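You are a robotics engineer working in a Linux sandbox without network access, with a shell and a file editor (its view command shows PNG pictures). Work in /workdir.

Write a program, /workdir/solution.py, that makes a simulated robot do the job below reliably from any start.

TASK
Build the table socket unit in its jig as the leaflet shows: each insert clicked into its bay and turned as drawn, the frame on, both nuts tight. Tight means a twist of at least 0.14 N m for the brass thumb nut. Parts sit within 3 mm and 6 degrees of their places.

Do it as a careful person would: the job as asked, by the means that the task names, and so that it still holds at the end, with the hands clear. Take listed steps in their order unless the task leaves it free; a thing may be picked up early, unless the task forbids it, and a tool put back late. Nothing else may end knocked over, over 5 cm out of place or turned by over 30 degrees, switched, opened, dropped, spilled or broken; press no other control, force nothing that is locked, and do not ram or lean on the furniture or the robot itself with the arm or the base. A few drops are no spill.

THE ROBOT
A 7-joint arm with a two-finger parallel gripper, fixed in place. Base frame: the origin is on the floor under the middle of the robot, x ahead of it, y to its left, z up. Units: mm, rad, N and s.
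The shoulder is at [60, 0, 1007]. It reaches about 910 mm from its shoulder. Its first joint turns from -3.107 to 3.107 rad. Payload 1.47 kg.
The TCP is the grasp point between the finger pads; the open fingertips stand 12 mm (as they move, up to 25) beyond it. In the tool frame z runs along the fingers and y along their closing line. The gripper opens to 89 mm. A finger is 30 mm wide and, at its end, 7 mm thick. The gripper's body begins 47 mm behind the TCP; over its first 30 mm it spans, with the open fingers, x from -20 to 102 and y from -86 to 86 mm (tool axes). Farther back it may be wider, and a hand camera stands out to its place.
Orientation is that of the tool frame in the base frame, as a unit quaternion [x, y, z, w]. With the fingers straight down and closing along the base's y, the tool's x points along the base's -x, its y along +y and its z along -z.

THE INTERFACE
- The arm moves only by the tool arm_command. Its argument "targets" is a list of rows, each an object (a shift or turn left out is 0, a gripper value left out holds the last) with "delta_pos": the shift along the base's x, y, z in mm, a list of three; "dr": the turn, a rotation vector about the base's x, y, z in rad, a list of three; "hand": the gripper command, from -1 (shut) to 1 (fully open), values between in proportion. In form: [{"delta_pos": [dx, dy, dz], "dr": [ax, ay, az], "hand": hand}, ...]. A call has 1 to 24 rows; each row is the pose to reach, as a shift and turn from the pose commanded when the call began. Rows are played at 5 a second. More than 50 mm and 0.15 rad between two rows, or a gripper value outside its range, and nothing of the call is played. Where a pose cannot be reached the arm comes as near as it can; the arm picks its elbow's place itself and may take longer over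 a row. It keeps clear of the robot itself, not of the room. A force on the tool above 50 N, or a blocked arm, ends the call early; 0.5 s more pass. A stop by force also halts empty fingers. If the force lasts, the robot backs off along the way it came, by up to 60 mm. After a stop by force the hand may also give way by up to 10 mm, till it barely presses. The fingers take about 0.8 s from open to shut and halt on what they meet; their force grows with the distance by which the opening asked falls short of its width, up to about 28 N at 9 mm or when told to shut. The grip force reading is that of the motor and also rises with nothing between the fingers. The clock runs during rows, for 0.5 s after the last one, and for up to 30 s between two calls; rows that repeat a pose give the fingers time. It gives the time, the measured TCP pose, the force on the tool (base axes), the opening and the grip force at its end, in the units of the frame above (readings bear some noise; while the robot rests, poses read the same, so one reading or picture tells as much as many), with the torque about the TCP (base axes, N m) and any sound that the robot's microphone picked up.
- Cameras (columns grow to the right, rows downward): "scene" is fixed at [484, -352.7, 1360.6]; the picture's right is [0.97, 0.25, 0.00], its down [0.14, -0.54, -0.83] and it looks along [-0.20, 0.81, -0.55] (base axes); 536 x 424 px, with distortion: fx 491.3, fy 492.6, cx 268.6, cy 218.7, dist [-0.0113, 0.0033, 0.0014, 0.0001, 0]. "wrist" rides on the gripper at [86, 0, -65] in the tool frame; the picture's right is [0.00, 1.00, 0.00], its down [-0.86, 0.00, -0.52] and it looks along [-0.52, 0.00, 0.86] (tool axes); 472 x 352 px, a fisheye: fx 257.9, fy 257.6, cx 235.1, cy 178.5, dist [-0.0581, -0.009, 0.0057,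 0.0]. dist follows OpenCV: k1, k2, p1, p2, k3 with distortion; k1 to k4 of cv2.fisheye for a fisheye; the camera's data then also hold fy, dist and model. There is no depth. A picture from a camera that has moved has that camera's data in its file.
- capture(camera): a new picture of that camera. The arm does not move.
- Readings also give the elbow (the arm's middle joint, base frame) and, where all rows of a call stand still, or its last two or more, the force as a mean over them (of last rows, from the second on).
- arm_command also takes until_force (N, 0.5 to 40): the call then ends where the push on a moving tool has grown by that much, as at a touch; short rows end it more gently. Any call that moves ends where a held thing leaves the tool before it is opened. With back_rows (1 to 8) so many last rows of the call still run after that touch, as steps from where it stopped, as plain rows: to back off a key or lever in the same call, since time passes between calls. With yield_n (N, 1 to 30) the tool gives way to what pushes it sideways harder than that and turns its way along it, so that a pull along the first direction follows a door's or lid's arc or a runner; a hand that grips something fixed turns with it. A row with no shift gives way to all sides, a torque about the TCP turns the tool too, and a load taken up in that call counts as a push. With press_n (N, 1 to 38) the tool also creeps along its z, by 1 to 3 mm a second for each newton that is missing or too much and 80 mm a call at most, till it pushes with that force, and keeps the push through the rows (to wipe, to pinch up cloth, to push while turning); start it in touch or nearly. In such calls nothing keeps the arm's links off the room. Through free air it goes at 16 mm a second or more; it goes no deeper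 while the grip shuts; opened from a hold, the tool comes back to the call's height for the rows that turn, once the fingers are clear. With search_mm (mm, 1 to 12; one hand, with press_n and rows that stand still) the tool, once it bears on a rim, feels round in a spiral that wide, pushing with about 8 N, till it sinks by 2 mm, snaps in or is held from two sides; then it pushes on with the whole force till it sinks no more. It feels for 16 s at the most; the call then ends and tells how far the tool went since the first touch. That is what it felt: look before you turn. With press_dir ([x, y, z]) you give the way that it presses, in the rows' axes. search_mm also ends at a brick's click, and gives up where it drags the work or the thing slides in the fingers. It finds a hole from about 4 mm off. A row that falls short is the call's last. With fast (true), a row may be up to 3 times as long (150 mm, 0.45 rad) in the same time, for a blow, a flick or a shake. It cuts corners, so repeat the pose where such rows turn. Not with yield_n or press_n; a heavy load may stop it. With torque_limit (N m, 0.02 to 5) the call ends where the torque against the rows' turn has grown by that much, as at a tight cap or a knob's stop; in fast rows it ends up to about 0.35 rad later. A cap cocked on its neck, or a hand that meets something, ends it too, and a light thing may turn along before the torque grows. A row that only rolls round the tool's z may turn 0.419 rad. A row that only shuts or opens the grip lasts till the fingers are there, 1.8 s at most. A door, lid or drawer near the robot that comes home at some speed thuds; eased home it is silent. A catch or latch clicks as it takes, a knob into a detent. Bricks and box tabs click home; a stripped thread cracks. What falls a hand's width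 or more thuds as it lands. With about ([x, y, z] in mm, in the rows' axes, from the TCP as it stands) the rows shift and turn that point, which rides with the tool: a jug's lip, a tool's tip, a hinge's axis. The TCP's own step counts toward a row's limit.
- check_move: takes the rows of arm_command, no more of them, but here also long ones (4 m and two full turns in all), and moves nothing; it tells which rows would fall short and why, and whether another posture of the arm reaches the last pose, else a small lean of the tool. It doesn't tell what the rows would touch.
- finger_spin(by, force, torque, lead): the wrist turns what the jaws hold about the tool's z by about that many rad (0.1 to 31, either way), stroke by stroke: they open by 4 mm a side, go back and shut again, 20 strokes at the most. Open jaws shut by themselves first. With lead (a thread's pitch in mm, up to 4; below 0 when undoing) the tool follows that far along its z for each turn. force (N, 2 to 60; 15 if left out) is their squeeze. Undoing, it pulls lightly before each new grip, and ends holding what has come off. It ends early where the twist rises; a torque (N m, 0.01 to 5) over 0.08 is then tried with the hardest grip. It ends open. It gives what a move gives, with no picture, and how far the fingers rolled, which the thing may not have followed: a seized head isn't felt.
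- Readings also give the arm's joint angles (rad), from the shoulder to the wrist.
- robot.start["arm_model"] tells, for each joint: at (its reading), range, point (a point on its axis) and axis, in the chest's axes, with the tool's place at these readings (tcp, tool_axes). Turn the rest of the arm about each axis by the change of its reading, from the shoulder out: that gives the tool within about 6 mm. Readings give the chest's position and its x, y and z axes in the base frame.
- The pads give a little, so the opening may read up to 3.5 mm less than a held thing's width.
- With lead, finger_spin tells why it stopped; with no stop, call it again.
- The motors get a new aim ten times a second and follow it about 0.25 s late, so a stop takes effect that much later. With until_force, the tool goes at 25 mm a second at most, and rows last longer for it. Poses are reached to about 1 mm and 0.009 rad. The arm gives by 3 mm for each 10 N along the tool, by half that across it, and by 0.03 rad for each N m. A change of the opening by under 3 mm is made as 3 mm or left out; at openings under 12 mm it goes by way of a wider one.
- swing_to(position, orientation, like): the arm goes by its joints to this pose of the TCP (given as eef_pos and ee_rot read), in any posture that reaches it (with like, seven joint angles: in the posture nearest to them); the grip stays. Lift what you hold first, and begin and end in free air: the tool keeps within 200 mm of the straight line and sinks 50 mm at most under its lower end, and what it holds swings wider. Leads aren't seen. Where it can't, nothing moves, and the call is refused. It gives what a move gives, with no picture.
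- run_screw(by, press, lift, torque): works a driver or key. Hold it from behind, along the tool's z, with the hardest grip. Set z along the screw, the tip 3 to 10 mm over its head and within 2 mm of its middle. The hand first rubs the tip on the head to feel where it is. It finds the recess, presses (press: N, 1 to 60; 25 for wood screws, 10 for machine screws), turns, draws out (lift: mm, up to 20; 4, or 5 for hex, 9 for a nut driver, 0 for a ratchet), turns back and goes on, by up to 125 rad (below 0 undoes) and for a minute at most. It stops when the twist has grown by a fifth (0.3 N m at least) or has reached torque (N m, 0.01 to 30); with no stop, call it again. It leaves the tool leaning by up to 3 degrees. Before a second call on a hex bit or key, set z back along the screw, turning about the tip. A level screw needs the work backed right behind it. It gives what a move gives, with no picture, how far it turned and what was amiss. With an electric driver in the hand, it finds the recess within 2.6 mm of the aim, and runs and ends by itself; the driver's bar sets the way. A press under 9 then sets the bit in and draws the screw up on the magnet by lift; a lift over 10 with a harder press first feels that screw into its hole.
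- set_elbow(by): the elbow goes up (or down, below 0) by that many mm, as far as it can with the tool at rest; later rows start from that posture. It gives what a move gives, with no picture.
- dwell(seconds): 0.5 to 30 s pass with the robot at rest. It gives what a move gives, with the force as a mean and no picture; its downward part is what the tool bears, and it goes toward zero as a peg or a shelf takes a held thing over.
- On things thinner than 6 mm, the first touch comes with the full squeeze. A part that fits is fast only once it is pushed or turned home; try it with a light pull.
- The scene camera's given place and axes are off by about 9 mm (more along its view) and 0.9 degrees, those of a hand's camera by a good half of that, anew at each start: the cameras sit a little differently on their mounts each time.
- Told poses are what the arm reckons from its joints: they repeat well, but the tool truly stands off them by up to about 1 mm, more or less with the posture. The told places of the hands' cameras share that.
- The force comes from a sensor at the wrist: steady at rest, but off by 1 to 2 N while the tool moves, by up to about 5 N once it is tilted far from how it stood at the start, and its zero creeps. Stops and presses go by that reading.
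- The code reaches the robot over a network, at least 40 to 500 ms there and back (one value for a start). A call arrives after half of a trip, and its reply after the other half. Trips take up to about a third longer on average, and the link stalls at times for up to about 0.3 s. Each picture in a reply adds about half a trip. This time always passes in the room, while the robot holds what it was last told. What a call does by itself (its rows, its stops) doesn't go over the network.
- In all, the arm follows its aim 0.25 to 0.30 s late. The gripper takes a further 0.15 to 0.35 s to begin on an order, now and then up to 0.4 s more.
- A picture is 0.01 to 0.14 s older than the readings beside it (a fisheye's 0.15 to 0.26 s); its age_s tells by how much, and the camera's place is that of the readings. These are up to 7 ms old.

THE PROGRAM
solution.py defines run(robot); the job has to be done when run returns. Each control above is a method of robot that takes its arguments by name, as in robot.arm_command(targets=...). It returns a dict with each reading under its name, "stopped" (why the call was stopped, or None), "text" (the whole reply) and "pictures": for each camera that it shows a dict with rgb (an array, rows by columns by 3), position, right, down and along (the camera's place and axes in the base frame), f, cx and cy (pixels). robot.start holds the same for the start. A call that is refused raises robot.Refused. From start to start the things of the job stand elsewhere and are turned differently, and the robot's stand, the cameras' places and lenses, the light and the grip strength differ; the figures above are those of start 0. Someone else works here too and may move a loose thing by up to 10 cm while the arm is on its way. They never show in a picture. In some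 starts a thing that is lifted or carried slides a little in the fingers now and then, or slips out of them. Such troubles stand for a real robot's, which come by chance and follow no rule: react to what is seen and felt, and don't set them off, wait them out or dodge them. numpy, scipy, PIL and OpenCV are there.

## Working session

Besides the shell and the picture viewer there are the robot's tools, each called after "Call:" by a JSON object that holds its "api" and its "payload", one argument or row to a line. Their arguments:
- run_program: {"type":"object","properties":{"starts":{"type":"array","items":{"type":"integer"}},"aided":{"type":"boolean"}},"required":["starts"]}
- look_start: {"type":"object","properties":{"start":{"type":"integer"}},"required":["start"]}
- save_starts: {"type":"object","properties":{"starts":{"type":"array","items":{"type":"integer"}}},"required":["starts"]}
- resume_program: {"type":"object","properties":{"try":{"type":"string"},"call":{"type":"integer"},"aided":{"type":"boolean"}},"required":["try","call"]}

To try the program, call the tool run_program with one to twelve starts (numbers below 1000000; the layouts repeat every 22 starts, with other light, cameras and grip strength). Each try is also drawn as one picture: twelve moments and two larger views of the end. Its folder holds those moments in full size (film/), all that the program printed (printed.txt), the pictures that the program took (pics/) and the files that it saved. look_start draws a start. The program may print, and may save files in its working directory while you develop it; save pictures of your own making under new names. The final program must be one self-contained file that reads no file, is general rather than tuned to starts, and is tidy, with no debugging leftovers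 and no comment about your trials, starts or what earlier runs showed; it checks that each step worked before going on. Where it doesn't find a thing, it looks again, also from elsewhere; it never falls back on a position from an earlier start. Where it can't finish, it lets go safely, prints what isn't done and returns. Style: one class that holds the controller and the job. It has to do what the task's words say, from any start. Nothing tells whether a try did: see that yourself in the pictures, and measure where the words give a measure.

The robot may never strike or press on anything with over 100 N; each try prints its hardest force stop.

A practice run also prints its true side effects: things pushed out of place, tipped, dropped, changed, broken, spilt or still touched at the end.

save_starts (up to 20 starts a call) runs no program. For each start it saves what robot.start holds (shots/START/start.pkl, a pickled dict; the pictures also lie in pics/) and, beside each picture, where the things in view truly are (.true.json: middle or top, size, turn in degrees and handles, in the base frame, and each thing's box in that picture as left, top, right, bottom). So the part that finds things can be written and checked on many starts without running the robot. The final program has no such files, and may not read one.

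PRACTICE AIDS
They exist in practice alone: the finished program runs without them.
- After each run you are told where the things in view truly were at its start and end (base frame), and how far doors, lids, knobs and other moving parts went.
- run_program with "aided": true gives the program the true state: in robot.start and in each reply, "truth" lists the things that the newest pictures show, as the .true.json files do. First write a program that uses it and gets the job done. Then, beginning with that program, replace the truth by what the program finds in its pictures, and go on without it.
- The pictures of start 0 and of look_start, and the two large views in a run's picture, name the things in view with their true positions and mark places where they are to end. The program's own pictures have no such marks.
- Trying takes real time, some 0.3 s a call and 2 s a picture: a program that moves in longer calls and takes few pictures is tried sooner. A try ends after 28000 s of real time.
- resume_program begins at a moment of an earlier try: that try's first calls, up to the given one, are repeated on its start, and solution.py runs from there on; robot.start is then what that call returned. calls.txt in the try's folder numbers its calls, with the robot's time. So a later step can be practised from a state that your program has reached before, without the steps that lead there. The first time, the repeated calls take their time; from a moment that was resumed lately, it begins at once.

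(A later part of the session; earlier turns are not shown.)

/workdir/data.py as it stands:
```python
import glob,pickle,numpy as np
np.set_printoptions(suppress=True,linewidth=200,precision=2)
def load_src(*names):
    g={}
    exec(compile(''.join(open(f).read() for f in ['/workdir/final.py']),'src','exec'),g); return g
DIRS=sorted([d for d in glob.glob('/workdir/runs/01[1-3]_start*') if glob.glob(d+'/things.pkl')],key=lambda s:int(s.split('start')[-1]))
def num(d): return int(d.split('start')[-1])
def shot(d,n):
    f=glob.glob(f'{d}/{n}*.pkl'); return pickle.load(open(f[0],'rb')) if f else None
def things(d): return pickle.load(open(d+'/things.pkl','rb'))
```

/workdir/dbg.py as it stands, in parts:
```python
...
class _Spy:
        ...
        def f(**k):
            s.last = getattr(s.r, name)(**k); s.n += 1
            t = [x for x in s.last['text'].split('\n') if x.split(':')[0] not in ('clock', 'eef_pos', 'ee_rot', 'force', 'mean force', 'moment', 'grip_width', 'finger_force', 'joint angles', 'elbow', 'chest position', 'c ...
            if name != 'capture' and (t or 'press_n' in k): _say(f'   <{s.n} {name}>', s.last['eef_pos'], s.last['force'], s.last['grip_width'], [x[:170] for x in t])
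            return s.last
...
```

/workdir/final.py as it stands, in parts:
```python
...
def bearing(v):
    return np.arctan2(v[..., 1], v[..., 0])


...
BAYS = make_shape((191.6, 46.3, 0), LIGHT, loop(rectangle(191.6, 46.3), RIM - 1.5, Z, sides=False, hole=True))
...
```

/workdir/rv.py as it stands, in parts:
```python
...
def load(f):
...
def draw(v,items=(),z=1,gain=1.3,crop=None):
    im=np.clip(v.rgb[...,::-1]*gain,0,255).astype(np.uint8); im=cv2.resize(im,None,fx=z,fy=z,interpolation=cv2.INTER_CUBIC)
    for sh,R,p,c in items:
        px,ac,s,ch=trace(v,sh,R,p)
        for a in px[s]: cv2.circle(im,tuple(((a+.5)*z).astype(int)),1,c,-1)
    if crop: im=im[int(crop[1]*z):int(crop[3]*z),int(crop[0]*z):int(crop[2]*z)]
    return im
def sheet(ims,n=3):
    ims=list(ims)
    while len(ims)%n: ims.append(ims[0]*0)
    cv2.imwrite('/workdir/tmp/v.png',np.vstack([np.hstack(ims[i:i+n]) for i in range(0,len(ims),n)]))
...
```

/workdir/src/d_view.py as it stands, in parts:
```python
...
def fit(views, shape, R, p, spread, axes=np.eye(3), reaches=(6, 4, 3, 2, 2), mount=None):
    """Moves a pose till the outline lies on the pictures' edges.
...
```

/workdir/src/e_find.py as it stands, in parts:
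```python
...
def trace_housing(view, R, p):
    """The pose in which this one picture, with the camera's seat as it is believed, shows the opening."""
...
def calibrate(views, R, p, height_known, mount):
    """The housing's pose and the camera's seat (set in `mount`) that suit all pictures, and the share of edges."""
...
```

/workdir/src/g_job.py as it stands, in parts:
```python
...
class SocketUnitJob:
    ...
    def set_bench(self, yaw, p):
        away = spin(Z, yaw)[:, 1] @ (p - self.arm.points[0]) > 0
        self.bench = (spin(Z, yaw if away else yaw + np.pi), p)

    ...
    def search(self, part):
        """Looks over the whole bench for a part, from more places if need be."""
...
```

```bash
cd /workdir && cat src/f_grasp.py src/g_job.py
```

```text
# ------------------------------------------------------------------ grasps
# purpose: 'fit' holds the part as it goes into the unit, 'tip' stands it up, 'shift' moves it.

TIP_TILTS = np.radians([-35.0, 55.0])
FINGER_ROOMS = (8.0, 5.0, 3.0)


def make_grasp(shape, R, p, yaw, tilt, tip, purpose, cost=0.0, later_tilt=None):
    """A grasp that brings the middle of the fingertips to `tip`, told from the part's middle."""
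    axes = tool_axes(yaw, tilt)
    width = 22.0 if shape is NUT else float(np.abs(axes[:, 1] @ R) @ shape.size)
    stance = np.array([*(p + tip - axes[:, 2] * finger_reach(width)), yaw, tilt])
    return Record(stance=stance, width=width, purpose=purpose, cost=cost + abs(tilt) * (purpose != 'tip'),
                  later_tilt=tilt if later_tilt is None else later_tilt, opening=None)


def upright_grasps(shape, R, p, yaws, tilts, depth, offsets, purpose):
    """Grasps from above, the fingertips `depth` under the top; the first offset along is best."""
    half = height_of(shape, R) / 2
    return [make_grasp(shape, R, p, yaw, tilt,
                       offset * spin(Z, yaw)[:, 0] + max(half - depth, 2.7 + 15.5 * abs(np.sin(tilt)) - half) * Z,
                       purpose, abs(offset - offsets[0]) / 60)
            for yaw, tilt, offset in product(yaws, tilts, offsets)]


def level_yaws(R):
    return bearing(R[:, np.abs(R[2]).argmin()]) + np.arange(4) * np.pi / 2


def fitting_grasps(shape, R, p):
    """Slim inserts across their width, the camera on the label's side; mains across their earth clips."""
    along, across = bearing(R[:, 0]), bearing(R[:, 1])
    if shape is NUT:
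        return upright_grasps(shape, R, p, np.radians(np.arange(0, 360, 15)), [0], 10, [0], 'fit')
    if shape is FRAME:
        return upright_grasps(shape, R, p, [along, along + np.pi], [0], 10, [17, 5, 30, -10], 'fit')
    if shape.hollow:
        return upright_grasps(shape, R, p, [along, along + np.pi], [0], 10, [0], 'fit')
    return upright_grasps(shape, R, p, [across], [0], 9, [0], 'fit')


def tipping_grasps(shape, R, p):
    """Slanted grasps that turn an insert by a right angle: its face up, or from below to the side."""
    rising = 2 if abs(R[2, 2]) < 0.5 else 0
    side, grasps = unit(R[:, rising] * [1, 1, 0]), []
    for (tilt, later), heading in ((TIP_TILTS, side), (TIP_TILTS[::-1], -side)):
        up = max(-3.0, 3.2 + 15.5 * abs(np.sin(tilt)) - height_of(shape, R) / 2)
        out = max(-3.0, 3.2 + 15.5 * abs(np.sin(later)) - shape.size[rising] / 2)
        grasps.append(make_grasp(shape, R, p, bearing(heading), tilt, up * Z + out * side, 'tip', 0, later))
    return grasps


def shifting_grasps(shape, R, p):
    tilts = np.radians([0, 12, -12, 22, -22, 32, -32, 42])
    if shape is NUT:
        return upright_grasps(shape, R, p, np.radians(np.arange(0, 360, 20)), tilts[:5], 10, [0, 6, -6], 'shift')
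    if shape is FRAME:
        return upright_grasps(shape, R, p, bearing(R[:, 0]) + np.array([0, np.pi]), tilts[:3], 10,
                              [0, 25, -25, 50, -50, 75, -75], 'shift')
    return upright_grasps(shape, R, p, level_yaws(R), tilts, 17, [0, 8, -8], 'shift')


def working_grasps(shape, R, p):
    return fitting_grasps(shape, R, p) if R[2, 2] > 0.8 else tipping_grasps(shape, R, p)


# ------------------------------------------------------------------ the job

BENCH_GUESS = 740.0
CRUISE = 128.0                  # height of the TCP above the bench while it travels
LOOKOUTS = [[(-220, -130), (40, -130), (300, -130)], [(-120, -200), (170, -200)],
            [(-280, -50), (-60, -40), (160, -40), (340, -50)]]


class SocketUnitJob:
    """The arm's controller and the job.  The bench's axes: x along the housing, y away from the robot."""

    def __init__(self, robot):
        self.robot, self.reading = robot, robot.start
        self.arm = make_arm(robot.start)
        self.mount = np.zeros(6)
        camera = make_view(robot.start['pictures']['wrist'])
        self.seat = (camera.place - self.tool()[1]) @ camera.axes
        self.bench = (np.eye(3), BENCH_GUESS * Z)
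        self.sense = 1
        self.fixtures, self.ground = [], []
        self.inserts = [self.new_part(name, shape, bay) for name, shape, bay in INSERTS]
        self.frame = self.new_part('face frame', FRAME)
        self.nuts = [self.new_part(f'{side} thumb nut', NUT, x) for side, x in (('left', -STUD_X), ('right', STUD_X))]
        self.board = self.new_part('nut board', BOARD)
        self.parts = self.inserts + [self.frame] + self.nuts
        self.held = None

    @staticmethod
    def new_part(name, shape, x=0.0):
        return Record(name=name, shape=shape, x=x, R=None, p=None, share=0.0, read=False,
                      absent=[], placed=False, done=False)

    def run(self):
        try:
            self.find_jig()
            views = self.look_around(LOOKOUTS[0])
            self.find_leaflet(views)
            self.measure_housing(views)
            self.identify(views, self.parts + [self.board])
            for part in self.inserts:
                self.install(part, self.seat_insert)
            self.install(self.frame, self.seat_frame)
            for nut in self.nuts:
                self.install(nut, self.screw_nut)
        except (RuntimeError, self.robot.Refused) as trouble:
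            print('Stopping:', trouble)
        self.stand_clear()
        missing = [part.name for part in self.parts if not part.done]
        print('Not done: ' + ', '.join(missing) if missing else 'The socket unit is built.')

    # -------------------------------------------------------------- places

    def on_bench(self, x, y, z=0.0):
        return self.bench[1] + self.bench[0] @ np.array([x, y, z], float)

    def in_bench(self, p):
        return (p - self.bench[1]) @ self.bench[0]

    def stance_at(self, x, y, z, yaw=90.0, tilt=0.0):
        return np.array([*self.on_bench(x, y, z), bearing(self.bench[0][:, 0]) + np.radians(yaw), np.radians(tilt)])

    def loose(self):
        return [part for part in self.parts + [self.board] if part.p is not None and not part.placed]

    @staticmethod
    def box_of(part):
        return part.R, part.p, part.shape.size / 2

    def obstacles(self, but=None):
        """The fixtures, the parts, and fences beyond the stretch of bench on which things were seen."""
        boxes = self.fixtures + [self.box_of(part) for part in self.parts + [self.board]
                                 if part.p is not None and part is not but]
        if self.board.p is not None:
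            boxes.append(block((-28, -4, 0), (28, 4, 11), self.board.R, self.board.p))
        for side in (1, -1):
            end = max([300.0] + [side * x for x, _ in self.ground])
            boxes += [block((side * (end + 65), -400, 0), (side * 2000, 600, 45), *self.bench),
                      block((side * (end + 140), -100, 0), (side * 2000, 600, 265), *self.bench)]
        return boxes

    def room(self, stances, opening, but=None, load=None):
        """For many stances: the gap to the nearest obstacle, below 0 where the hand meets the bench."""
        R, p = pose_of(stances)
        boxes = hand_boxes(opening)
        top = block((-2000, -2000, -100), (2000, 2000, 0), *self.bench)
        gap = clearance(R, p, boxes + ([load] if load else []), self.obstacles(but))
        return np.where(clearance(R, p, boxes, [top]) > 1.5, gap, -1.0)

    # -------------------------------------------------------------- moving

    def tool(self):
        return Rotation.from_quat(self.reading['ee_rot']).as_matrix(), np.array(self.reading['eef_pos'], float)

    def stance(self):
        return stance_of(*self.tool())

    def play(self, stances, **options):
        """Runs the tool through the stances; False if something stopped it."""
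        R0, p0 = self.tool()
        for first in range(0, len(stances), 22):
            R, p = pose_of(stances[first:first + 22])
            rows = [dict(delta_pos=shift.tolist(), dr=turn.tolist()) for shift, turn in zip(p - p0, turn_of(R @ R0.T))]
            self.reading = self.robot.arm_command(targets=rows, **options)
            if self.reading['stopped']:
                return False
            R0, p0 = R[-1], p[-1]
        return True

    def glide(self, goal, step=20.0, **options):
        """A short straight move."""
        now = self.stance()
        goal = np.array([*goal[:3], now[3] + wrap(goal[3] - now[3]), goal[4]])
        return self.play(between([now, goal, goal], step), **options)

    def miss(self, goal):
        (R, p), (Rg, pg) = self.tool(), pose_of(goal)
        return np.linalg.norm(p - pg) + 130 * np.linalg.norm(turn_of(R @ Rg.T))

    def settle(self, goal, within=0.6):
        for _ in range(3):
            if self.miss(goal) > within:
                self.glide(goal)

    def feel_down(self, goal, force=5.0, step=4.0):
        """Lowers the tool to the goal; False if it touched something on the way."""
        return self.glide(goal, step, until_force=force)

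    def rise(self, by):
        goal = raised(self.stance(), by)
        for _ in range(3):
            if self.stance()[2] < goal[2] - 2:
                self.glide(goal, 12.0)

    def grip(self, opening):
        hand = float(np.clip((opening - 44.8) / 44, -1, 1))
        self.reading = self.robot.arm_command(targets=[dict(hand=hand)])

    def route(self, goal):
        """Key stances from here to the goal: up, across (round the leaflet if need be) and down."""
        ends = [self.stance(), goal.copy()]
        for end in ends:
            outward = bearing(end[:3] - self.arm.points[0])
            end[3] = outward + wrap(end[3] - outward)
        load = self.held and self.box_of(self.held.load)
        best = (-np.inf, None)
        for height, slant in product((CRUISE, CRUISE + 60), (1, 0)):
            ways = []
            for end in ends:
                top = raised(end, max(self.bench[1][2] + height - end[2], 0))
                x, y, z = self.in_bench(top[:3])
                ways.append([[top, np.array([*self.on_bench(*by, z), end[3], slant * end[4]])]
                             for by in ((x, y), (x, -80), (np.clip(x, -100, 150), -80))])
            routes = [np.array([ends[0], *out, *back[::-1], ends[1]]) for out, back in product(*ways)]
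            for keys in sorted(routes, key=lambda k: np.linalg.norm(np.diff(k[:, :3], axis=0), axis=1).sum()):
                path = between(keys[1:-1], 25.0)
                joints, ease = postures(self.arm, path)
                smooth = len(path) < 2 or np.abs(np.diff(joints, axis=0)).max() < 0.6
                gap = self.room(path, self.reading['grip_width'], load=load).min()
                merit = min(gap, 100 * ease.min()) if smooth else -50.0
                if merit > 3:
                    return keys
                best = max(best, (merit, keys), key=lambda way: way[0])
        if best[0] < -8:
            raise RuntimeError('there is no clear way for the hand')
        return best[1]

    def travel(self, goal):
        """Goes to a stance in free air; False if the held part was lost on the way."""
        for _ in range(3):
            keys = self.route(goal)
            step = 25.0 if self.held else 40.0
            path = np.concatenate([between(keys[:2], 15.0), between(keys[1:-1], step),
                                   between([*keys[-2:], keys[-1]], 15.0)])
            arrived = self.play(path)
            if self.held and not self.still_holding():
                return False
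            if not arrived:
                self.rise(25)
                continue
            self.lift_elbow(goal)
            self.settle(goal, 2.0)
            if self.miss(goal) < 5:
                return True
            self.straighten_arm()
        raise RuntimeError('the hand does not get where it should')

    def lift_elbow(self, stance):
        """Keeps the elbow from drifting out to the side."""
        joints = np.array([postures(self.arm, stance[None])[0][0], self.reading['joint angles']])
        best, now = forward(self.arm, joints)[2][:, 3, 2]
        if best - now > 25:
            self.reading = self.robot.set_elbow(by=float(best - now))

    def straighten_arm(self):
        """Brings the arm back to its elbow-up posture, high above the near side of the jig."""
        goal = self.stance_at(0, -130, 260)
        self.rise(max(self.bench[1][2] + 200 - self.stance()[2], 0))
        R, p = pose_of(goal)
        self.reading = self.robot.swing_to(position=p.tolist(), orientation=Rotation.from_matrix(R).as_quat().tolist(),
                                           like=postures(self.arm, goal[None])[0][0].tolist())

    # -------------------------------------------------------------- seeing

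    def look(self):
        view = make_view(self.robot.capture(camera='wrist')['pictures']['wrist'])
        view.place, view.mount = self.tool()[1] + view.axes @ self.seat, self.mount
        hide_fingers(view, *self.tool(), self.reading['grip_width'])
        view.bare = bare_bench(view)
        return view

    def look_around(self, lookouts):
        """Pictures straight down from high above the bench."""
        views = []
        for x, y in lookouts:
            stance = self.stance_at(x, y, 280, tilt=31)
            if postures(self.arm, stance[None])[1][0] > 0.05:
                self.travel(stance)
                views.append(self.look())
        return views

    def set_bench(self, yaw, p):
        away = spin(Z, yaw)[:, 1] @ (p - self.arm.points[0]) > 0
        self.bench = (spin(Z, yaw if away else yaw + np.pi), p)

    def find_jig(self):
        shoulder = self.arm.points[0] * [1, 1, 0] + BENCH_GUESS * Z
        scene = make_view(self.robot.start['pictures']['scene'])
        guesses = [spot_jig(scene, shoulder + 250 * X, 800)[1:]]
        guesses += [(a - np.pi / 2, shoulder + 520 * spin(Z, a)[:, 0]) for a in np.radians([45, 10, 80, -25])]
        self.grip(OPEN)
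        for yaw, p in guesses:
            self.set_bench(yaw, p)
            for view in self.look_around([(0, -130)]):
                self.set_bench(*spot_jig(view, p, 420)[1:])
                R, p, share = fit([view], BAYS, *self.bench, (10, 10, 10, 0.002, 0.002, 0.05), reaches=(8, 6, 4, 3, 2))
                if share > 0.6:
                    self.set_bench(bearing(R[:, 0]), p)
                    return
        raise RuntimeError('the housing is not to be seen')

    def fit_housing(self, views, height_known):
        R, p, share = calibrate(views, *self.bench, height_known, self.mount)
        if share < 0.6:
            raise RuntimeError('the housing does not look as it should')
        self.set_bench(bearing(R[:, 0]), p)

    def find_leaflet(self, views):
        """The leaflet's stand is the one tall thing near the work: a leaning sheet and its prop."""
        self.fit_housing(views, 10)
        grid = np.array(list(product(range(-280, 281, 14), range(50, 240, 8), np.radians(range(-15, 16, 3)))))
        R, p = self.bench[0] @ spin(Z, grid[:, 2]), self.bench[1] + grid[:, :2] @ self.bench[0].T[:2]
< truncated lines 320-499 >
...    cost -= 0.1 * min(gap, spare, 6)
                if gap > 1.2 and cost < least:
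                    best, least = Record(**{**vars(grasp), 'opening': grasp.width + 2 * spare}), cost
        return best

    def still_holding(self):
        """False, with the part taken to be somewhere under the hand, once it has left the fingers."""
        if abs(self.reading['grip_width'] - self.held.width + 1) < 4.5 and 'left' not in (self.reading['stopped'] or ''):
            return True
        self.let_go(OPEN)
        return False

    def let_go(self, opening):
        """Opens the fingers; the part is taken to be where it was held."""
        part, load = self.held.part, self.held.load
        R, p = self.tool()
        part.R, part.p, self.held = R @ load.R, p + R @ load.p, None
        part.p[2] = min(part.p[2], self.bench[1][2] + height_of(part.shape, part.R) / 2)
        self.grip(opening)

    def pick(self, part, grasp):
        """Takes the part, after a last look from just above it; False if it was not there or not caught."""
        self.travel(raised(grasp.stance, self.waiting_height(grasp.stance)))
        view = self.look()
        self.follow_others(view, part)
        R, p, share = fit_resting(view, part.shape, part.R, part.p, 1.5 if self.near_board(part) else 0.3)
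        turn = 0.0 if part.shape is NUT else turn_of(R @ part.R.T)[2]
        stance = np.array([*(p + spin(Z, turn) @ (grasp.stance[:3] - part.p)), grasp.stance[3] + turn, grasp.stance[4]])
        if share < 0.45 or np.linalg.norm(p - part.p) > 6 or self.room(stance[None], grasp.opening, part)[0] < 0:
            return False
        part.R, part.p = spin(Z, turn) @ part.R, p
        if grasp.purpose == 'fit' and part in self.inserts:
            _, same_way, same_face = np.diag(read_marks(view, part.shape, part.R, p)[0].T @ part.R)
            if min(same_face, abs(same_way) if part.shape.hollow else same_way) < 0.9:
                return False
        self.grip(grasp.opening)
        near = raised(stance, 6.0)
        if not (self.feel_down(near) and self.feel_down(stance)):
            self.rise(45)
            self.grip(OPEN)
            return False
        self.grip(0)
        if abs(self.reading['grip_width'] - grasp.width + 1) > 3.5:
            self.grip(grasp.opening)
            self.rise(45)
            self.grip(OPEN)
            return False
        R, p = self.tool()
        planned = pose_of(stance)[0]
        load = Record(shape=part.shape, R=planned.T @ part.R, p=(part.p - p) @ R * [1, 0, 1])
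        self.held, part.p = Record(part=part, load=load, width=grasp.width, opening=grasp.opening), None
        return True

    def carrying(self, R, p):
        """The stance that brings the held part to the pose (R, p)."""
        stance = stance_of(R @ self.held.load.R.T, p)
        stance[:3] -= pose_of(stance)[0] @ self.held.load.p
        return stance

    def free_stance(self, tilt, avoid):
        """Where to set the held part down with this tilt: on free bench, ready for its next grasp."""
        part, load, (_, _, level) = self.held.part, self.held.load, self.bench[1]
        hull = cv2.convexHull(np.array(self.ground, np.float32))
        spots = np.array([self.on_bench(x, y) for x, y in product(range(-400, 401, 20), range(-220, 201, 20))
                          if cv2.pointPolygonTest(hull, (x, y), True) > -10])
        now, half = self.stance(), part.shape.size / 2
        yaws = now[3] + np.radians(np.arange(-180, 180, 15))
        spot, yaw = np.repeat(spots, len(yaws), 0), np.tile(yaws, len(spots))
        R = tool_axes(yaw, tilt)
        lying = R @ load.R
        middle = spot + height_of(part.shape, lying)[:, None] / 2 * Z
        gap = clearance(lying, middle, [block(-half, half)], self.obstacles(), 45.0)
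        stances = np.column_stack([middle - R @ load.p, yaw, np.full(len(yaw), tilt)])
        cost = (np.linalg.norm(stances[:, :2] - now[:2], axis=1) / 150 + 0.3 * np.abs(yaw - now[3]) - gap / 15
                + np.abs(np.linalg.norm((spot - self.arm.points[0])[:, :2], axis=1) - 500) / 200)
        for at in avoid:
            cost += 5 * (np.linalg.norm(stances[:, :2] - at[:2], axis=1) < 60)
        order = np.array([k for k in np.argsort(cost) if gap[k] > 10], int)
        fallback = None
        for batch in np.array_split(order, len(order) // 150 + 1):
            if not len(batch):
                break
            low = stances[batch]
            top = raised(low, level + CRUISE - low[:, 2])
            ease = postures(self.arm, np.concatenate([low, top]))[1].reshape(2, -1).min(0)
            room = np.min([self.room(low, self.held.width + 16), self.room(top, OPEN),
                           self.room(raised(low, self.waiting_height(low)), OPEN)], 0)
            for k in batch[(ease > 0.25) & (room > 7)][:30]:
                turns = [np.eye(3)] if part.shape is NUT else [np.eye(3), spin(Z, np.pi)]
                fallback = stances[k] if fallback is None else fallback
                if all(self.best_grasp(part, working_grasps(part.shape, lying[k] @ turn, middle[k])) for turn in turns):
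                    return stances[k]
        if fallback is None:
            raise RuntimeError(f'there is no room to set the {part.name} down')
        return fallback

    def set_down(self, tilt):
        tried = []
        for _ in range(4):
            stance = self.free_stance(tilt, tried)
            tried.append(stance)
            if not self.travel(raised(stance, self.waiting_height(stance) + 12)):
                return
            self.follow_others(self.look(), None)
            if self.room(stance[None], self.held.width + 16, load=self.box_of(self.held.load))[0] > 2:
                self.feel_down(raised(stance, 5.0), 3.0)
                if not self.reading['stopped']:
                    self.feel_down(raised(stance, -2.5), 2.5, 1.5)
                if not self.still_holding():
                    return
                if self.stance()[2] < stance[2] + 10:
                    self.let_go(self.held.width + 16)
                    self.rise(self.waiting_height(stance))
                    self.grip(OPEN)
                    return
        raise RuntimeError(f'the {self.held.part.name} cannot be set down')

    def fetch(self, part):
        """Ends with the part in the fingers as it is to be fitted; on the way it is moved or stood up."""
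        for _ in range(16):
            self.locate(part)
            ready = part.read and not self.near_board(part)
            grasp = ready and self.best_grasp(part, working_grasps(part.shape, part.R, part.p))
            grasp = grasp or self.best_grasp(part, shifting_grasps(part.shape, part.R, part.p))
            if not grasp:
                self.make_room(part)
            elif self.pick(part, grasp):
                if grasp.purpose == 'fit':
                    return
                self.set_down(grasp.later_tilt)
        raise RuntimeError(f'the {part.name} cannot be picked up')

    def make_room(self, part):
        """Moves the nearest part that can be moved out of the fingers' way."""
        box = self.box_of(part)
        others = [(gap_between(*box, *self.box_of(other)), k, other) for k, other in enumerate(self.loose())
                  if other is not part and other is not self.board]
        for gap, _, other in sorted(others):
            if gap < 60:
                self.locate(other)
                grasp = self.best_grasp(other, shifting_grasps(other.shape, other.R, other.p))
                if grasp:
                    if self.pick(other, grasp):
                        self.set_down(grasp.later_tilt)
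                    return
        raise RuntimeError(f'there is no room to take hold of the {part.name}')

    # -------------------------------------------------------------- building

    def install(self, part, fasten):
        for _ in range(6):
            self.fetch(part)
            if fasten(part):
                part.done = True
                print(f'{part.name}: fitted')
                return
            if self.held:
                self.set_down(stance_of(self.held.load.R.T, np.zeros(3))[4])
        raise RuntimeError(f'the {part.name} does not go in')

    def home_of(self, part, bottom):
        """The part's pose in the unit, its underside at this height, turned as suits the hand."""
        p = self.on_bench(self.sense * part.x, 0, bottom + part.shape.size[2] / 2)
        if part in self.inserts and not part.shape.hollow:
            return self.bench[0] @ spin(Z, np.pi * (self.sense < 0)), p
        poses = self.bench[0] @ spin(Z, np.radians(np.arange(0, 360, 90 if part.shape is NUT else 180)))
        joints = postures(self.arm, np.array([self.carrying(R, p) for R in poses]))[0]
        return poses[np.abs(joints[:, 6]).argmin()], p

    def check_hold(self):
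        """Looks whether the frame or nut still sits in the fingers as it was taken."""
        view, load, (R, p) = self.look(), self.held.load, self.tool()
        slides = np.arange(-4, 11)[:, None] * R[:, 2]
        k = agreement(view, load.shape, R @ load.R, p + R @ load.p + slides, 1.0).argmax()
        spread = (3, 0.5, 3, 0.005, 0.03, 0.005) if load.shape is FRAME else (0.2, 0.7, 2, 0.005, 0.005, 0.005)
        Rn, pn, share = fit([view], load.shape, R @ load.R, p + R @ load.p + slides[k], spread, R, (5, 3, 2, 2))
        pitch, slide = turn_of(R.T @ Rn @ load.R.T)[1], ((pn - p) @ R - load.p) * [1, 0, 1]
        self.last_hold = (share, pitch, slide)
        if np.linalg.norm(slide) < 2.5 and abs(pitch) < 0.02:
            return share > 0.3
        if share > 0.45:
            load.R, load.p = spin(Y, pitch) @ load.R, load.p + slide
        return False

    def lower_into(self, stance, depth, force):
        """Lowers the part from just above the stance to `depth` under it; gives how far under it got."""
        if self.feel_down(raised(stance, 11.0)) and self.feel_down(raised(stance, 4.0)):
            self.settle(raised(stance, 3.0), 0.45)
            self.feel_down(raised(stance, -depth), force, 1.5)
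        return stance[2] - self.stance()[2]

    def feel_in(self, part, bottom, depth, enough, force):
        """Carries the part to its place and lowers it from where its underside is at `bottom`.

        Where it bears on a rim before it is `enough` down, it is tried again round about.
        """
        stance = self.carrying(*self.home_of(part, bottom))
        if not self.travel(raised(stance, self.bench[1][2] + CRUISE - stance[2])):
            return False
        for x, y in ((0, 0), (0, 0), (1.3, 0), (-1.3, 0), (0, 1.3), (0, -1.3), (1.5, 1.5), (-1.5, -1.5)):
            if part not in self.inserts and not self.check_hold():
                break
            reached = self.lower_into(stance + [*(self.bench[0] @ [x, y, 0]), 0, 0], depth, force)
            if not self.still_holding():
                return False
            if reached > enough:
                return True
            self.rise(max(reached, 0) + 12)
        return False

    def mark_placed(self, part, bottom):
        part.R, part.p = self.bench[0], self.on_bench(self.sense * part.x, 0, bottom + part.shape.size[2] / 2)
        part.placed = True

    def over_unit(self, x, z, yaw):
        """The stance that has the fingertips, as they stand, at this place along the unit."""
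        return np.array([*self.on_bench(x, 0, z + finger_reach(self.reading['grip_width'])), yaw, 0])

    def touch(self, x, z, yaw, force):
        """Feels for a top that should be at height z; gives how far it stands proud."""
        level = self.over_unit(x, z, yaw)
        self.feel_down(raised(level, 5.0), force)
        if not self.reading['stopped']:
            self.feel_down(raised(level, -4.0), force, 1.5)
        return self.stance()[2] - level[2]

    def seat_insert(self, part):
        lowest = (RIM if part.shape.hollow else SEATED_TOP) + 1.5
        fingertips = RIM + 16 - (finger_reach(self.held.width) - self.held.load.p[2])
        if not self.feel_in(part, RIM, min(fingertips - lowest, 15.0), 6.3, 7.0):
            return False
        yaw = self.stance()[3]
        self.let_go(self.held.width + 8)
        self.mark_placed(part, SEATED_TOP - 32)
        self.rise(20)
        self.click_home(part, yaw)
        self.rise(30)
        self.grip(OPEN)
        return True

    def click_home(self, part, yaw):
        """Pushes on the insert's face with the fingertips till it clicks."""
        self.grip(31 if part.shape.hollow else 0)
        seated, clicked = self.over_unit(self.sense * part.x, SEATED_TOP, yaw), False
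        for force in (30, 36, 38):
            self.settle(raised(seated, 14.0), 1.0)
            self.feel_down(seated, 5.0, 2.0)
            self.reading = self.robot.arm_command(targets=[dict(delta_pos=[0, 0, 0])] * 12, press_n=force, yield_n=3)
            clicked, proud = clicked or 'snap' in self.reading['text'], self.stance()[2] - seated[2]
            self.rise(10)
            if clicked and proud < 2 or force == 38 and proud < 0.5:
                return
        raise RuntimeError(f'the {part.name} does not click home')

    def seat_frame(self, part):
        depth = STUD_TOP - RIM + 1
        if not self.feel_in(part, STUD_TOP, depth, depth - 8, 5.0):
            return False
        self.let_go(self.held.width + 12)
        self.mark_placed(part, RIM)
        self.rise(45)
        self.grip(0)
        yaw = self.stance_at(0, 0, 0)[3]
        for x in (-97, 97):
            self.travel(self.over_unit(x, SEATED_TOP + 30, yaw))
            if self.touch(x, SEATED_TOP, yaw, 8.0) > 2.0:
                raise RuntimeError('the frame does not lie flat')
            self.rise(30)
        self.grip(OPEN)
        return True

    def screw_nut(self, nut):
        depth = STUD_TOP - NUT_START + 0.7
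        if not self.feel_in(nut, STUD_TOP, depth, 3.2, 5.0):
            return False
        self.held = None
        self.mark_placed(nut, SEATED_TOP)
        for _ in range(6):
            self.reading = self.robot.finger_spin(by=25, force=15, torque=0.2, lead=0.8)
            if 'rose to the torque' in self.reading['text']:
                break
        else:
            raise RuntimeError(f'the {nut.name} does not get tight')
        self.rise(25)
        self.grip(0)
        yaw = self.stance()[3]
        if self.touch(self.sense * nut.x, SEATED_TOP + 14, yaw, 4.0) > 2.0:
            raise RuntimeError(f'the {nut.name} is not down on the frame')
        self.rise(30)
        self.grip(OPEN)
        return True

    def stand_clear(self):
        try:
            if self.held:
                self.set_down(stance_of(self.held.load.R.T, np.zeros(3))[4])
        except (RuntimeError, self.robot.Refused):
            self.feel_down(raised(self.stance(), -CRUISE), 3.0)
            self.grip(self.reading['grip_width'] + 14)
        self.rise(max(self.bench[1][2] + 170 - self.stance()[2], 0))


def run(robot):
    SocketUnitJob(robot).run()
```

```bash
cd /workdir && sed -n 228,425p src/g_job.py
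```

```text
        shoulder = self.arm.points[0] * [1, 1, 0] + BENCH_GUESS * Z
        scene = make_view(self.robot.start['pictures']['scene'])
        guesses = [spot_jig(scene, shoulder + 250 * X, 800)[1:]]
        guesses += [(a - np.pi / 2, shoulder + 520 * spin(Z, a)[:, 0]) for a in np.radians([45, 10, 80, -25])]
        self.grip(OPEN)
        for yaw, p in guesses:
            self.set_bench(yaw, p)
            for view in self.look_around([(0, -130)]):
                self.set_bench(*spot_jig(view, p, 420)[1:])
                R, p, share = fit([view], BAYS, *self.bench, (10, 10, 10, 0.002, 0.002, 0.05), reaches=(8, 6, 4, 3, 2))
                if share > 0.6:
                    self.set_bench(bearing(R[:, 0]), p)
                    return
        raise RuntimeError('the housing is not to be seen')

    def fit_housing(self, views, height_known):
        R, p, share = calibrate(views, *self.bench, height_known, self.mount)
        if share < 0.6:
            raise RuntimeError('the housing does not look as it should')
        self.set_bench(bearing(R[:, 0]), p)

    def find_leaflet(self, views):
        """The leaflet's stand is the one tall thing near the work: a leaning sheet and its prop."""
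        self.fit_housing(views, 10)
        grid = np.array(list(product(range(-280, 281, 14), range(50, 240, 8), np.radians(range(-15, 16, 3)))))
        R, p = self.bench[0] @ spin(Z, grid[:, 2]), self.bench[1] + grid[:, :2] @ self.bench[0].T[:2]
        thin = Record(outline=LEAFLET.outline[::2], hue=LEAFLET.hue)
        k = sum(agreement(view, thin, R, p, 7.0) for view in views).argmax()
        R, p, share = fit(views, LEAFLET, R[k], p[k], (10, 10, 1, 0.01, 0.01, 0.05), reaches=(8, 5, 3, 2))
        if share > 0.3:
            self.fixtures += [block((-216, -5, -4), (216, 60, 305), R @ spin(X, -np.arcsin(LEAN[1])), p),
                              block((-216, 55, 0), (216, 200, 90), R, p), block((-216, 100, 0), (216, 190, 180), R, p)]

    def measure_housing(self, views):
        """Close looks from all sides and a touch on the rim place the housing and the camera's seat."""
        close = []
        for place in ((45, 0, 135, 0), (0, -25, 135, 90), (-45, 0, 135, 180), (0, 10, 135, -50), (0, 10, 135, 230),
                      (0, -105, 120, 90, 31)):
            stance = self.stance_at(*place)
            if postures(self.arm, stance[None])[1][0] > 0.1 and self.room(stance[None], OPEN)[0] > 8:
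                self.travel(stance)
                close.append(self.look())
        self.fit_housing(views + close, 10)
        self.grip(50)
        tip = finger_reach(self.reading['grip_width'])
        self.travel(self.stance_at(0, 0, RIM + tip + 10, 0))
        if self.feel_down(self.stance_at(0, 0, RIM + tip - 10, 0), 3.0, 1.5):
            raise RuntimeError("the housing's rim is not where it is seen")
        self.bench[1][2] = self.stance()[2] - tip - RIM
        self.rise(40)
        self.grip(OPEN)
        self.fit_housing(close, 0.05)
        self.sense = max((1, -1), key=lambda sense: self.orange_mark(views + close, sense))
        self.ground += rectangle(314, 74).tolist()
        self.fixtures += [block(low, high, *self.bench) for low, high in (
            ((-158, -38, 0), (158, 38, 5.5)), ((-125.5, -28.5, 0), (125.5, 28.5, RIM)),
            ((-20, -35, 0), (20, 35, 20)), ((-135, -35, 0), (-107, 35, 25)), ((107, -35, 0), (135, 35, 25)),
            ((-116, -3, 0), (-110, 3, STUD_TOP)), ((110, -3, 0), (116, 3, STUD_TOP)))]

    def orange_mark(self, views, sense):
        """How orange the housing's wall is where the mark belongs, were the housing turned this way."""
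        wall = np.array([self.on_bench(sense * x, sense * -28, z) for x in range(-118, -85, 2) for z in (26, 30, 34)])
        facing = [view for view in views if sense * self.in_bench(view.place)[1] < -45]
        return max([np.sort(np.log(sample(v.tone, project(v, wall)) + 1) @ (X - Z))[-6] for v in facing] + [0.2])

    def sightings(self, view, part, near=None):
        """Fits of the part's shape to likely places in a picture: (R, p, share) each."""
        (R, p), shape = self.bench, part.shape
        around = (view.place if near is None else near) * [1, 1, 0] + p * Z
        reach = 340 if near is None else 200 + shape.anchor
        spots = patches(view, shape, R, around, reach)
        if not shape.anchor:
            spots = np.concatenate([lumps(view, R, around, reach), spots])
        x, y, _ = self.in_bench(spots).T
        keep = (np.abs(x) < 520) & (np.abs(y) < 300)
        for box in self.fixtures:
            keep &= ~covered(camera_pose(view)[1], box, spots)
        tried = []
        for spot in spots[keep]:
            if all(np.linalg.norm((spot - at)[:2]) > 8 for at in tried):
                if shape.anchor or has_colour(view, shape, R, spot):
                    tried.append(spot)
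        found = [match(view, shape, spot, p[2]) for spot in tried[:12]]
        return [seen for seen in found if shape is FRAME or has_colour(view, shape, *seen[:2])]

    def claim(self, part, R, p, share):
        """Takes a sighting as the part's pose, unless something better seen already fills that place."""
        others = [self.box_of(other) for other in self.loose() if other is not part and other.share > share - 0.1
                  and {id(other.shape), id(part.shape)} != {id(NUT), id(BOARD)}]
        if others and clearance(R[None], p[None], [block(-part.shape.size / 2, part.shape.size / 2)], others)[0] < -6:
            return False
        part.R, part.p, part.share = R, p, share
        return True

    def identify(self, views, parts):
        """Gives each part its best sighting; places where a close look found nothing count for less."""
        found = [(part, R, p, share - 0.12 * sum(np.linalg.norm(p - at) < 20 for at in part.absent))
                 for part in parts for view in views for R, p, share in self.sightings(view, part)]
        for part, R, p, share in sorted(found, key=lambda f: -f[3]):
            if part.p is None and share > (0.74 if part.shape.grey else 0.62):
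                if self.claim(part, R, p, share) and share > 0.8:
                    self.ground.append(self.in_bench(p)[:2].tolist())

    def search(self, part):
        """Looks over the whole bench for a part, from more places if need be."""
        for lookouts in LOOKOUTS:
            views = self.look_around(lookouts)
            for view in views:
                self.follow_others(view, part, 260)
            self.identify(views, [other for other in self.parts if other.p is None and not other.placed])
            if part.p is not None:
                return
        raise RuntimeError(f'the {part.name} is not to be seen')

    def find_near(self, view, part, least):
        """Finds a part in one picture, at or round the place where it was."""
        before, found = part.p, self.sightings(view, part, part.p)
        if part.shape is FRAME or has_colour(view, part.shape, part.R, part.p):
            found.append(fit_resting(view, part.shape, part.R, part.p))
        merits = [share - 0.12 * (np.linalg.norm(p - before) > 25) - 0.08 * part.shape.grey for _, p, share in found]
        for k in np.argsort(merits)[::-1]:
            if merits[k] > least and np.linalg.norm(found[k][1] - before) < 170 and self.claim(part, *found[k]):
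                return True
        return False

    def follow_others(self, view, but, within=200):
        """Notices neighbours that have been moved."""
        for part in self.loose():
            if part is not but and np.linalg.norm((part.p - view.place)[:2]) < within + part.shape.anchor:
                if sample(view.clear, project(view, part.p)) > 0.99:
                    if fit_resting(view, part.shape, part.R, part.p)[2] < 0.4:
                        self.find_near(view, part, 0.65)

    def viewpoint(self, part, tried):
        """A free stance from which the camera sees the part well, and a lying insert's face or back."""
        distance = 230 if part.shape is FRAME else 185
        yaw, tilt, back = np.array(list(product(np.radians(range(0, 360, 15)), np.radians([0, 15, 30, 45]), (0, 60)))).T
        R = tool_axes(yaw, tilt)
        sight = R @ [-0.5175, 0, 0.8557] * distance + back[:, None] * spin(Z, yaw)[:, :, 0]
        stances = np.column_stack([part.p - sight - R @ CAMERA_SEAT, yaw, tilt])
        ease = postures(self.arm, stances)[1]
        cost = 0.1 * np.abs(wrap(yaw - self.stance()[3])) + tilt + back / 100 - np.minimum(ease, 0.4)
        if abs(part.R[2, 2]) < 0.5:
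            cost += 10 * np.maximum(0.48 - np.abs(unit(sight) @ part.R[:, 2]), 0)
        if part.shape is FRAME:
            cost += np.abs(R[:, :, 0] @ part.R[:, 0])
        for box in self.fixtures:
            cost += [2 * covered(eye, box, part.p[None])[0] for eye in part.p - sight]
        for stance in tried:
            cost += np.abs(wrap(yaw - stance[3])) < 0.8
        usable = (ease > 0.1) & (np.minimum(self.room(stances, OPEN), self.room(raised(stances, 30), OPEN)) > 5)
        for k in np.argsort(cost):
            if usable[k]:
                return stances[k]
        return None

    def near_board(self, part):
        if part.shape is not NUT or self.board.p is None:
            return False
        return bool((np.abs((part.p - self.board.p) @ self.board.R)[:2] < BOARD.size[:2] / 2 + 14).all())

    def locate(self, part):
        """A close look that leaves the part's pose, and for an insert the way its marks face, known."""
        tried = []
        for _ in range(8):
            if part.p is None:
                self.search(part)
            before, stance = part.p, self.viewpoint(part, tried)
            if stance is not None:
                tried = tried[-2:] + [stance]
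                self.travel(stance)
                view = self.look()
                self.follow_others(view, part)
            if stance is None or not self.find_near(view, part, 0.55):
                part.absent, part.p = part.absent + [before], None
            elif np.linalg.norm(part.p - before) < 25:
                self.ground.append(self.in_bench(part.p)[:2].tolist())
                part.absent, part.read = [], True
                if self.near_board(part):
                    part.p = fit_resting(view, NUT, part.R, part.p, 5.0)[1]
                if part.shape.size[2] == 32:
                    part.R, part.read = read_marks(view, part.shape, part.R, part.p)
                return
        raise RuntimeError(f'the {part.name} is not to be seen clearly')

    # -------------------------------------------------------------- picking up and setting down

    def waiting_height(self, stances):
        """How far above a low stance the hand waits, clear of anything that lies on the bench."""
        return np.maximum(self.bench[1][2] + 72 - stances[..., 2], 30)

    def best_grasp(self, part, grasps):
        """The grasp with the most room and ease, given the opening to come down with; None if none goes."""
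        stances = np.array([grasp.stance for grasp in grasps])
        above = raised(stances, self.waiting_height(stances))
        top = raised(stances, self.bench[1][2] + CRUISE - stances[:, 2])
        ease = postures(self.arm, np.concatenate([stances, top]))[1].reshape(2, -1).min(0)
        usable = (ease > 0.1) & (np.minimum(self.room(above, OPEN, part), self.room(top, OPEN, part)) > 2)
```

```bash
cd /workdir && cat rv.py lg.sh ed.py t_cal3.py; ls runs; ls
```

```text
"""replay helpers"""
from data import *
globals().update(load_src())
START=pickle.load(open('/workdir/shots/0/start.pkl','rb'))
class Fake:
    start=START; Refused=KeyError
def rundir(r): return glob.glob(f'/workdir/runs/{r}')[0]
def load(f):
    s=pickle.load(open(f,'rb')); pic=dict(s['pic']); pic['rgb']=cv2.imdecode(pic['rgb'],1)
    job=SocketUnitJob(Fake); st=s['state']
    for k,v in st.items():
        if not k.endswith('_'): setattr(job,k,v)
    by={p.name:p for p in job.parts+[job.board]}
    for n,R,p,sh,pl in st['parts_']: by[n].R,by[n].p,by[n].share,by[n].placed=R,p,sh,pl
    if st['held_']:
        n,R,p,w=st['held_']; job.held=Record(part=by[n],load=Record(shape=by[n].shape,R=R,p=p),width=w,opening=w+16)
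    v=make_view(pic); v.mount=job.mount; hide_fingers(v,*job.tool(),job.reading['grip_width'])
    v.bare=bare_bench(v); job.look=lambda *a,**k:v; v.rgb=pic['rgb']; job.by={k.split()[0]:p for k,p in by.items()}
    return job,v,s['truth']
def at(r,n): return load(f'{rundir(r)}/v{n:04d}.pkl')
def draw(v,items=(),z=1,gain=1.3,crop=None):
    im=np.clip(v.rgb[...,::-1]*gain,0,255).astype(np.uint8); im=cv2.resize(im,None,fx=z,fy=z,interpolation=cv2.INTER_CUBIC)
    for sh,R,p,c in items:
        px,ac,s,ch=trace(v,sh,R,p)
        for a in px[s]: cv2.circle(im,tuple(((a+.5)*z).astype(int)),1,c,-1)
    if crop: im=im[int(crop[1]*z):int(crop[3]*z),int(crop[0]*z):int(crop[2]*z)]
    return im
def sheet(ims,n=3):
    ims=list(ims)
    while len(ims)%n: ims.append(ims[0]*0)
    cv2.imwrite('/workdir/tmp/v.png',np.vstack([np.hstack(ims[i:i+n]) for i in range(0,len(ims),n)]))
if __name__=='__main__':
    import sys
    ims=[]
    for n in sys.argv[2].split(','):
        job,v,tr=at(sys.argv[1],int(n)); it=[(p.shape,p.R,p.p,(255,0,255)) for p in job.loose()]
        if job.held: R,p=job.tool(); it.append((job.held.load.shape,R@job.held.load.R,p+R@job.held.load.p,(0,255,255)))
        ims.append(draw(v,it if len(sys.argv)>3 else ())); cv2.putText(ims[-1],n,(5,20),0,.7,(0,255,255),2)
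    sheet(ims,min(3,len(ims)))
#!/bin/bash
# lg.sh RUN from to : compact log between call numbers
awk -v a=$2 -v b=$3 '{ if (match($0,/[\[<][0-9]+ ?/)) n=substr($0,RSTART+1,RLENGTH-1)+0; if (n>=a && n<=b) print }' /workdir/runs/$1/log.txt | grep -v "\] look" | sed -E 's/^ +//; s/ t[0-9]+\]/]/; s/ q\[.*//; s/(travel [^>]*> True) at\([^)]*\) F\[[^]]*\]/\1/; s/ +/ /g' | cut -c1-${W:-190}
def sub(f,old,new,count=1):
    s=open('/workdir/src/'+f).read(); assert s.count(old)>=1,('missing',old[:60]); assert count!=1 or s.count(old)==1,('many',old[:60])
    open('/workdir/src/'+f,'w').write(s.replace(old,new))
def func(f,name,new):
    """replace a def (any indent) by new text"""
    import re
    s=open('/workdir/src/'+f).read(); m=re.search(r'^( *)(@staticmethod\n *)?def '+name+r'\(',s,re.M); assert m,name
    ind=len(m.group(1)); lines=s[m.end():].split('\n'); n=1
    while n<len(lines) and (not lines[n].strip() or len(lines[n])-len(lines[n].lstrip())>ind): n+=1
    while not lines[n-1].strip(): n-=1
    rest='\n'.join(lines[n:])
    if not new: rest=rest.lstrip('\n'); open('/workdir/src/'+f,'w').write(s[:m.start()]+rest); return
    open('/workdir/src/'+f,'w').write(s[:m.start()]+new.strip('\n')+'\n'+rest)
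from rv import *
import sys,time,re
for d in sorted(glob.glob('runs/'+sys.argv[1])):
    log=open(d+'/log.txt').read(); end=int(re.search(r'\[(\d+) t\d+\] measure_housing',log).group(1)); lf=int(re.search(r'\[(\d+) t\d+\] find_leaflet',log).group(1))
    fs=sorted(glob.glob(d+'/v*.pkl')); J=[(int(f[-8:-4]),*load(f)) for f in fs[:13]]; z=J[-1][1].bench[1][2]
    J=[j for j in J if j[0]<end][1:]; job=J[0][1]; job.mount[:]=0
    for n,j,v,tr in J: v.mount=job.mount
    S=[v for n,j,v,tr in J if n<=lf]; C=[v for n,j,v,tr in J if n>lf]; t0=time.time()
    T=[t for t in J[0][3] if t['name']=='socket housing'][0]
    out=[]
    for V,h in ((S,10),(S+C,10),(C,.05)):
        if h<1: job.bench[1][2]=z
        R,p,s=calibrate(V,*job.bench,h,job.mount); job.set_bench(bearing(R[:,0]),p); out.append(f"{(p-[*T['centre'][:2],740]).round(1)} {s:.2f}")
    print(d[5:],*out,np.degrees(bearing(R[:,0])).round(2),job.mount[:3].round(1),np.degrees(job.mount[3:]).round(1),[round(fit([v],BAYS,R,p,[.01]*3+[1e-4]*3,reaches=(2,))[2],2) for v in C],round(time.time()-t0))
002_start1
004_start1
005_start1
006_start6
007_start6
008_start6
009_start6
010_start6
011_start0
011_start13
011_start16
011_start2
011_start3
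011_start5
012_start1
012_start11
012_start14
012_start16
012_start17
012_start19
012_start20
012_start4
012_start7
012_start8
013_start6
014_start0
014_start1
014_start2
014_start6
015_start0
016_start1
016_start2
016_start3
016_start4
016_start5
016_start6
__pycache__
build.sh
coarse.py
data.py
dbg.py
ed.py
final.py
ik.py
inhand.py
kin.py
lg.sh
lib.py
mont.py
pics
runs
rv.py
shots
solution.py
src
start0
t_cal.py
t_cal2.py
t_cal3.py
t_close.py
t_col.py
t_edge.py
t_face.py
t_find.py
t_hold.py
t_mask.py
t_nut.py
t_nut2.py
t_pre.py
t_tint.py
tab.py
tmp
und.py
```

View /workdir/start0/pics/000_scene.png

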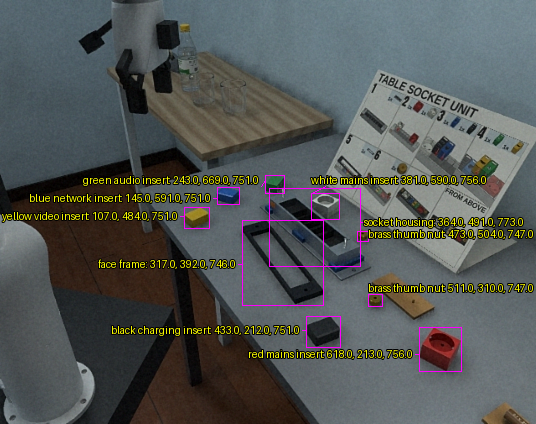

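```bash
cd /workdir && sed -n 425,445p src/g_job.py; cat data.py; python t_cal3.py '01[46]*'
```

```text
        usable = (ease > 0.1) & (np.minimum(self.room(above, OPEN, part), self.room(top, OPEN, part)) > 2)
        best, least = None, np.inf
        for k, spare in product(np.flatnonzero(usable), FINGER_ROOMS):
            grasp = grasps[k]
            cost = grasp.cost - min(ease[k], 0.5)
            if cost - 0.1 * min(spare, 6) < least:
                way = np.linspace(stances[k], above[k], 4)
                gap = self.room(way, grasp.width + 2 * spare, part).min()
                cost -= 0.1 * min(gap, spare, 6)
                if gap > 1.2 and cost < least:
                    best, least = Record(**{**vars(grasp), 'opening': grasp.width + 2 * spare}), cost
        return best

    def still_holding(self):
        """False, with the part taken to be somewhere under the hand, once it has left the fingers."""
        if abs(self.reading['grip_width'] - self.held.width + 1) < 4.5 and 'left' not in (self.reading['stopped'] or ''):
            return True
        self.let_go(OPEN)
        return False

    def let_go(self, opening):
import glob,pickle,numpy as np
np.set_printoptions(suppress=True,linewidth=200,precision=2)
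def load_src(*names):
    g={}
    exec(compile(''.join(open(f).read() for f in ['/workdir/final.py']),'src','exec'),g); return g
DIRS=sorted([d for d in glob.glob('/workdir/runs/01[1-3]_start*') if glob.glob(d+'/things.pkl')],key=lambda s:int(s.split('start')[-1]))
def num(d): return int(d.split('start')[-1])
def shot(d,n):
    f=glob.glob(f'{d}/{n}*.pkl'); return pickle.load(open(f[0],'rb')) if f else None
def things(d): return pickle.load(open(d+'/things.pkl','rb'))
014_start0 [ 2.8  4.1 -2.1] 1.00 [ 0.  -0.6  1.1] 1.00 [ 0.  -0.6 -0. ] 1.00 -45.09 [ 0.7 -1.4 -3.1] [-1.  -0.  -0.2] [1.0, 1.0, 1.0, 1.0, 1.0] 3
014_start1 [0.5 2.  6.7] 1.00 [-0.7 -0.1  0.8] 1.00 [-0.7 -0.   0.4] 1.00 -45.08 [-0.2  0.5  6. ] [-0.2  0.3 -0.1] [1.0, 1.0, 1.0, 1.0, 1.0] 2
014_start2 [-1.8 -1.1 -0.9] 1.00 [-0.4  0.6  2.8] 0.99 [-0.4  0.6  0.6] 1.00 -90.01 [-2.7  1.5  1.5] [ 1.  -0.2  0.2] [1.0, 1.0, 1.0, 1.0, 1.0] 3
014_start6 [3.5 6.5 2.4] 1.00 [ 0.4 -0.2 -1. ] 1.00 [ 0.4 -0.2  0. ] 1.00 -45.1 [2.  2.6 2.6] [-0.8 -0.1 -0. ] [1.0, 1.0, 1.0, 0.97, 1.0] 3
016_start1 [1.5 2.2 5.9] 1.00 [ 0.1 -0.1  0.5] 1.00 [0.1 0.  0.3] 1.00 -44.92 [-0.6  0.9  6.6] [-0.2  0.5 -0.2] [1.0, 1.0, 1.0, 1.0, 1.0] 2
016_start2 [-0.1 -1.4 -0.1] 1.00 [0.4 0.2 1.6] 0.98 [0.4 0.2 0.7] 1.00 -89.91 [-3.7  1.7  1.7] [0.8 0.  0.2] [1.0, 1.0, 1.0, 1.0, 1.0] 3
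016_start3 [-1.1  1.5 -0.3] 1.00 [-0.7  0.3  1.1] 0.99 [-0.7  0.3  1. ] 0.98 -45.02 [-0.3 -1.  -1.1] [-0.1  0.3  0.8] [1.0, 0.89, 1.0, 1.0, 1.0] 2
016_start4 [ -3.3  -4.  -13. ] 1.00 [ 1.7 -0.3  0.8] 0.95 [ 1.7 -0.4  1.1] 0.91 -45.38 [  1.1  -5.1 -12.6] [ 0.3 -0.   1. ] [1.0, 0.58, 1.0, 0.99, 0.99] 2
016_start5 [-3.9 -2.7  0.4] 1.00 [0.3 1.1 1.8] 0.99 [0.3 1.1 1.2] 1.00 -44.93 [-1.9 -5.8  0.3] [ 0.   0.7 -0.3] [1.0, 0.99, 1.0, 1.0, 1.0] 2
016_start6 [2.2 8.2 1.2] 1.00 [-0.4  0.6 -0.4] 0.99 [-0.4  0.6  0.2] 1.00 -44.98 [2.2 2.  1.7] [-0.8 -0.  -0.1] [1.0, 0.99, 1.0, 1.0, 1.0] 3
```

```bash
cd /workdir && cat > t_cal4.py <<'E'
from rv import *
import sys,time,re
d='runs/016_start4'
log=open(d+'/log.txt').read(); end=int(re.search(r'\[(\d+) t\d+\] measure_housing',log).group(1)); lf=int(re.search(r'\[(\d+) t\d+\] find_leaflet',log).group(1))
fs=sorted(glob.glob(d+'/v*.pkl')); J=[(int(f[-8:-4]),*load(f)) for f in fs[:13]]; z=J[-1][1].bench[1][2]
J=[j for j in J if j[0]<end][1:]; job=J[0][1]; job.mount[:]=0
for n,j,v,tr in J: v.mount=job.mount
S=[v for n,j,v,tr in J if n<=lf]; C=[v for n,j,v,tr in J if n>lf]
T=[t for t in J[0][3] if t['name']=='socket housing'][0]; print(T)
for V,h in ((S,10),(S+C,10),(C,.05),(C,.05),(C,.05)):
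    if h<1: job.bench[1][2]=z
    print([round(trace_housing(v,*job.bench)[2],2) for v in V])
    R,p,s=calibrate(V,*job.bench,h,job.mount); job.set_bench(bearing(R[:,0]),p)
    print((p-[*T['centre'][:2],740]).round(1),s,np.degrees(bearing(R[:,0])).round(2),job.mount[:3].round(1),np.degrees(job.mount[3:]).round(1),[round(fit([v],BAYS,R,p,[.01]*3+[1e-4]*3,reaches=(2,))[2],2) for v in C])
sheet([draw(v,[(BAYS,R,p,(255,0,255))],z=1.4) for v in C],3)
E
python t_cal4.py
```

```text
{'name': 'socket housing', 'centre': [470.0, 456.0, 773.0], 'size': [250.0, 56.0, 57.0], 'yaw': -45.0, 'tilt': 0, 'foot_top_z': [745.0, 802.0]}
[1.0, 1.0, 1.0]
[ -3.3  -4.  -13. ] 0.9987488376027454 -45.2 [ 0.   0.6 -0.1] [0.3 0.2 0.8] [0.05, 0.12, 0.04, 0.19, 0.15]
[1.0, 1.0, 1.0, 1.0, 0.97, 1.0, 0.99, 0.99]
[ 1.7 -0.3  0.8] 0.9499472907877871 -45.11 [  0.2  -4.6 -12.7] [0.5 0.2 0.8] [0.96, 0.67, 1.0, 0.99, 0.99]
[1.0, 0.97, 1.0, 0.99, 0.99]
[ 1.7 -0.4  1.1] 0.9107179187052191 -45.38 [  1.1  -5.1 -12.6] [ 0.3 -0.   1. ] [1.0, 0.58, 1.0, 0.99, 0.99]
[1.0, 0.97, 1.0, 0.99, 0.99]
[ 1.7 -0.4  1.1] 0.9107134933852161 -45.38 [  1.1  -5.  -12.6] [ 0.3 -0.   1. ] [1.0, 0.6, 1.0, 0.99, 0.99]
[1.0, 0.97, 1.0, 0.99, 0.99]
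[ 1.7 -0.4  1.1] 0.9131633292817742 -45.38 [  1.1  -5.1 -12.6] [ 0.3 -0.   1. ] [1.0, 0.6, 1.0, 0.99, 0.99]
```

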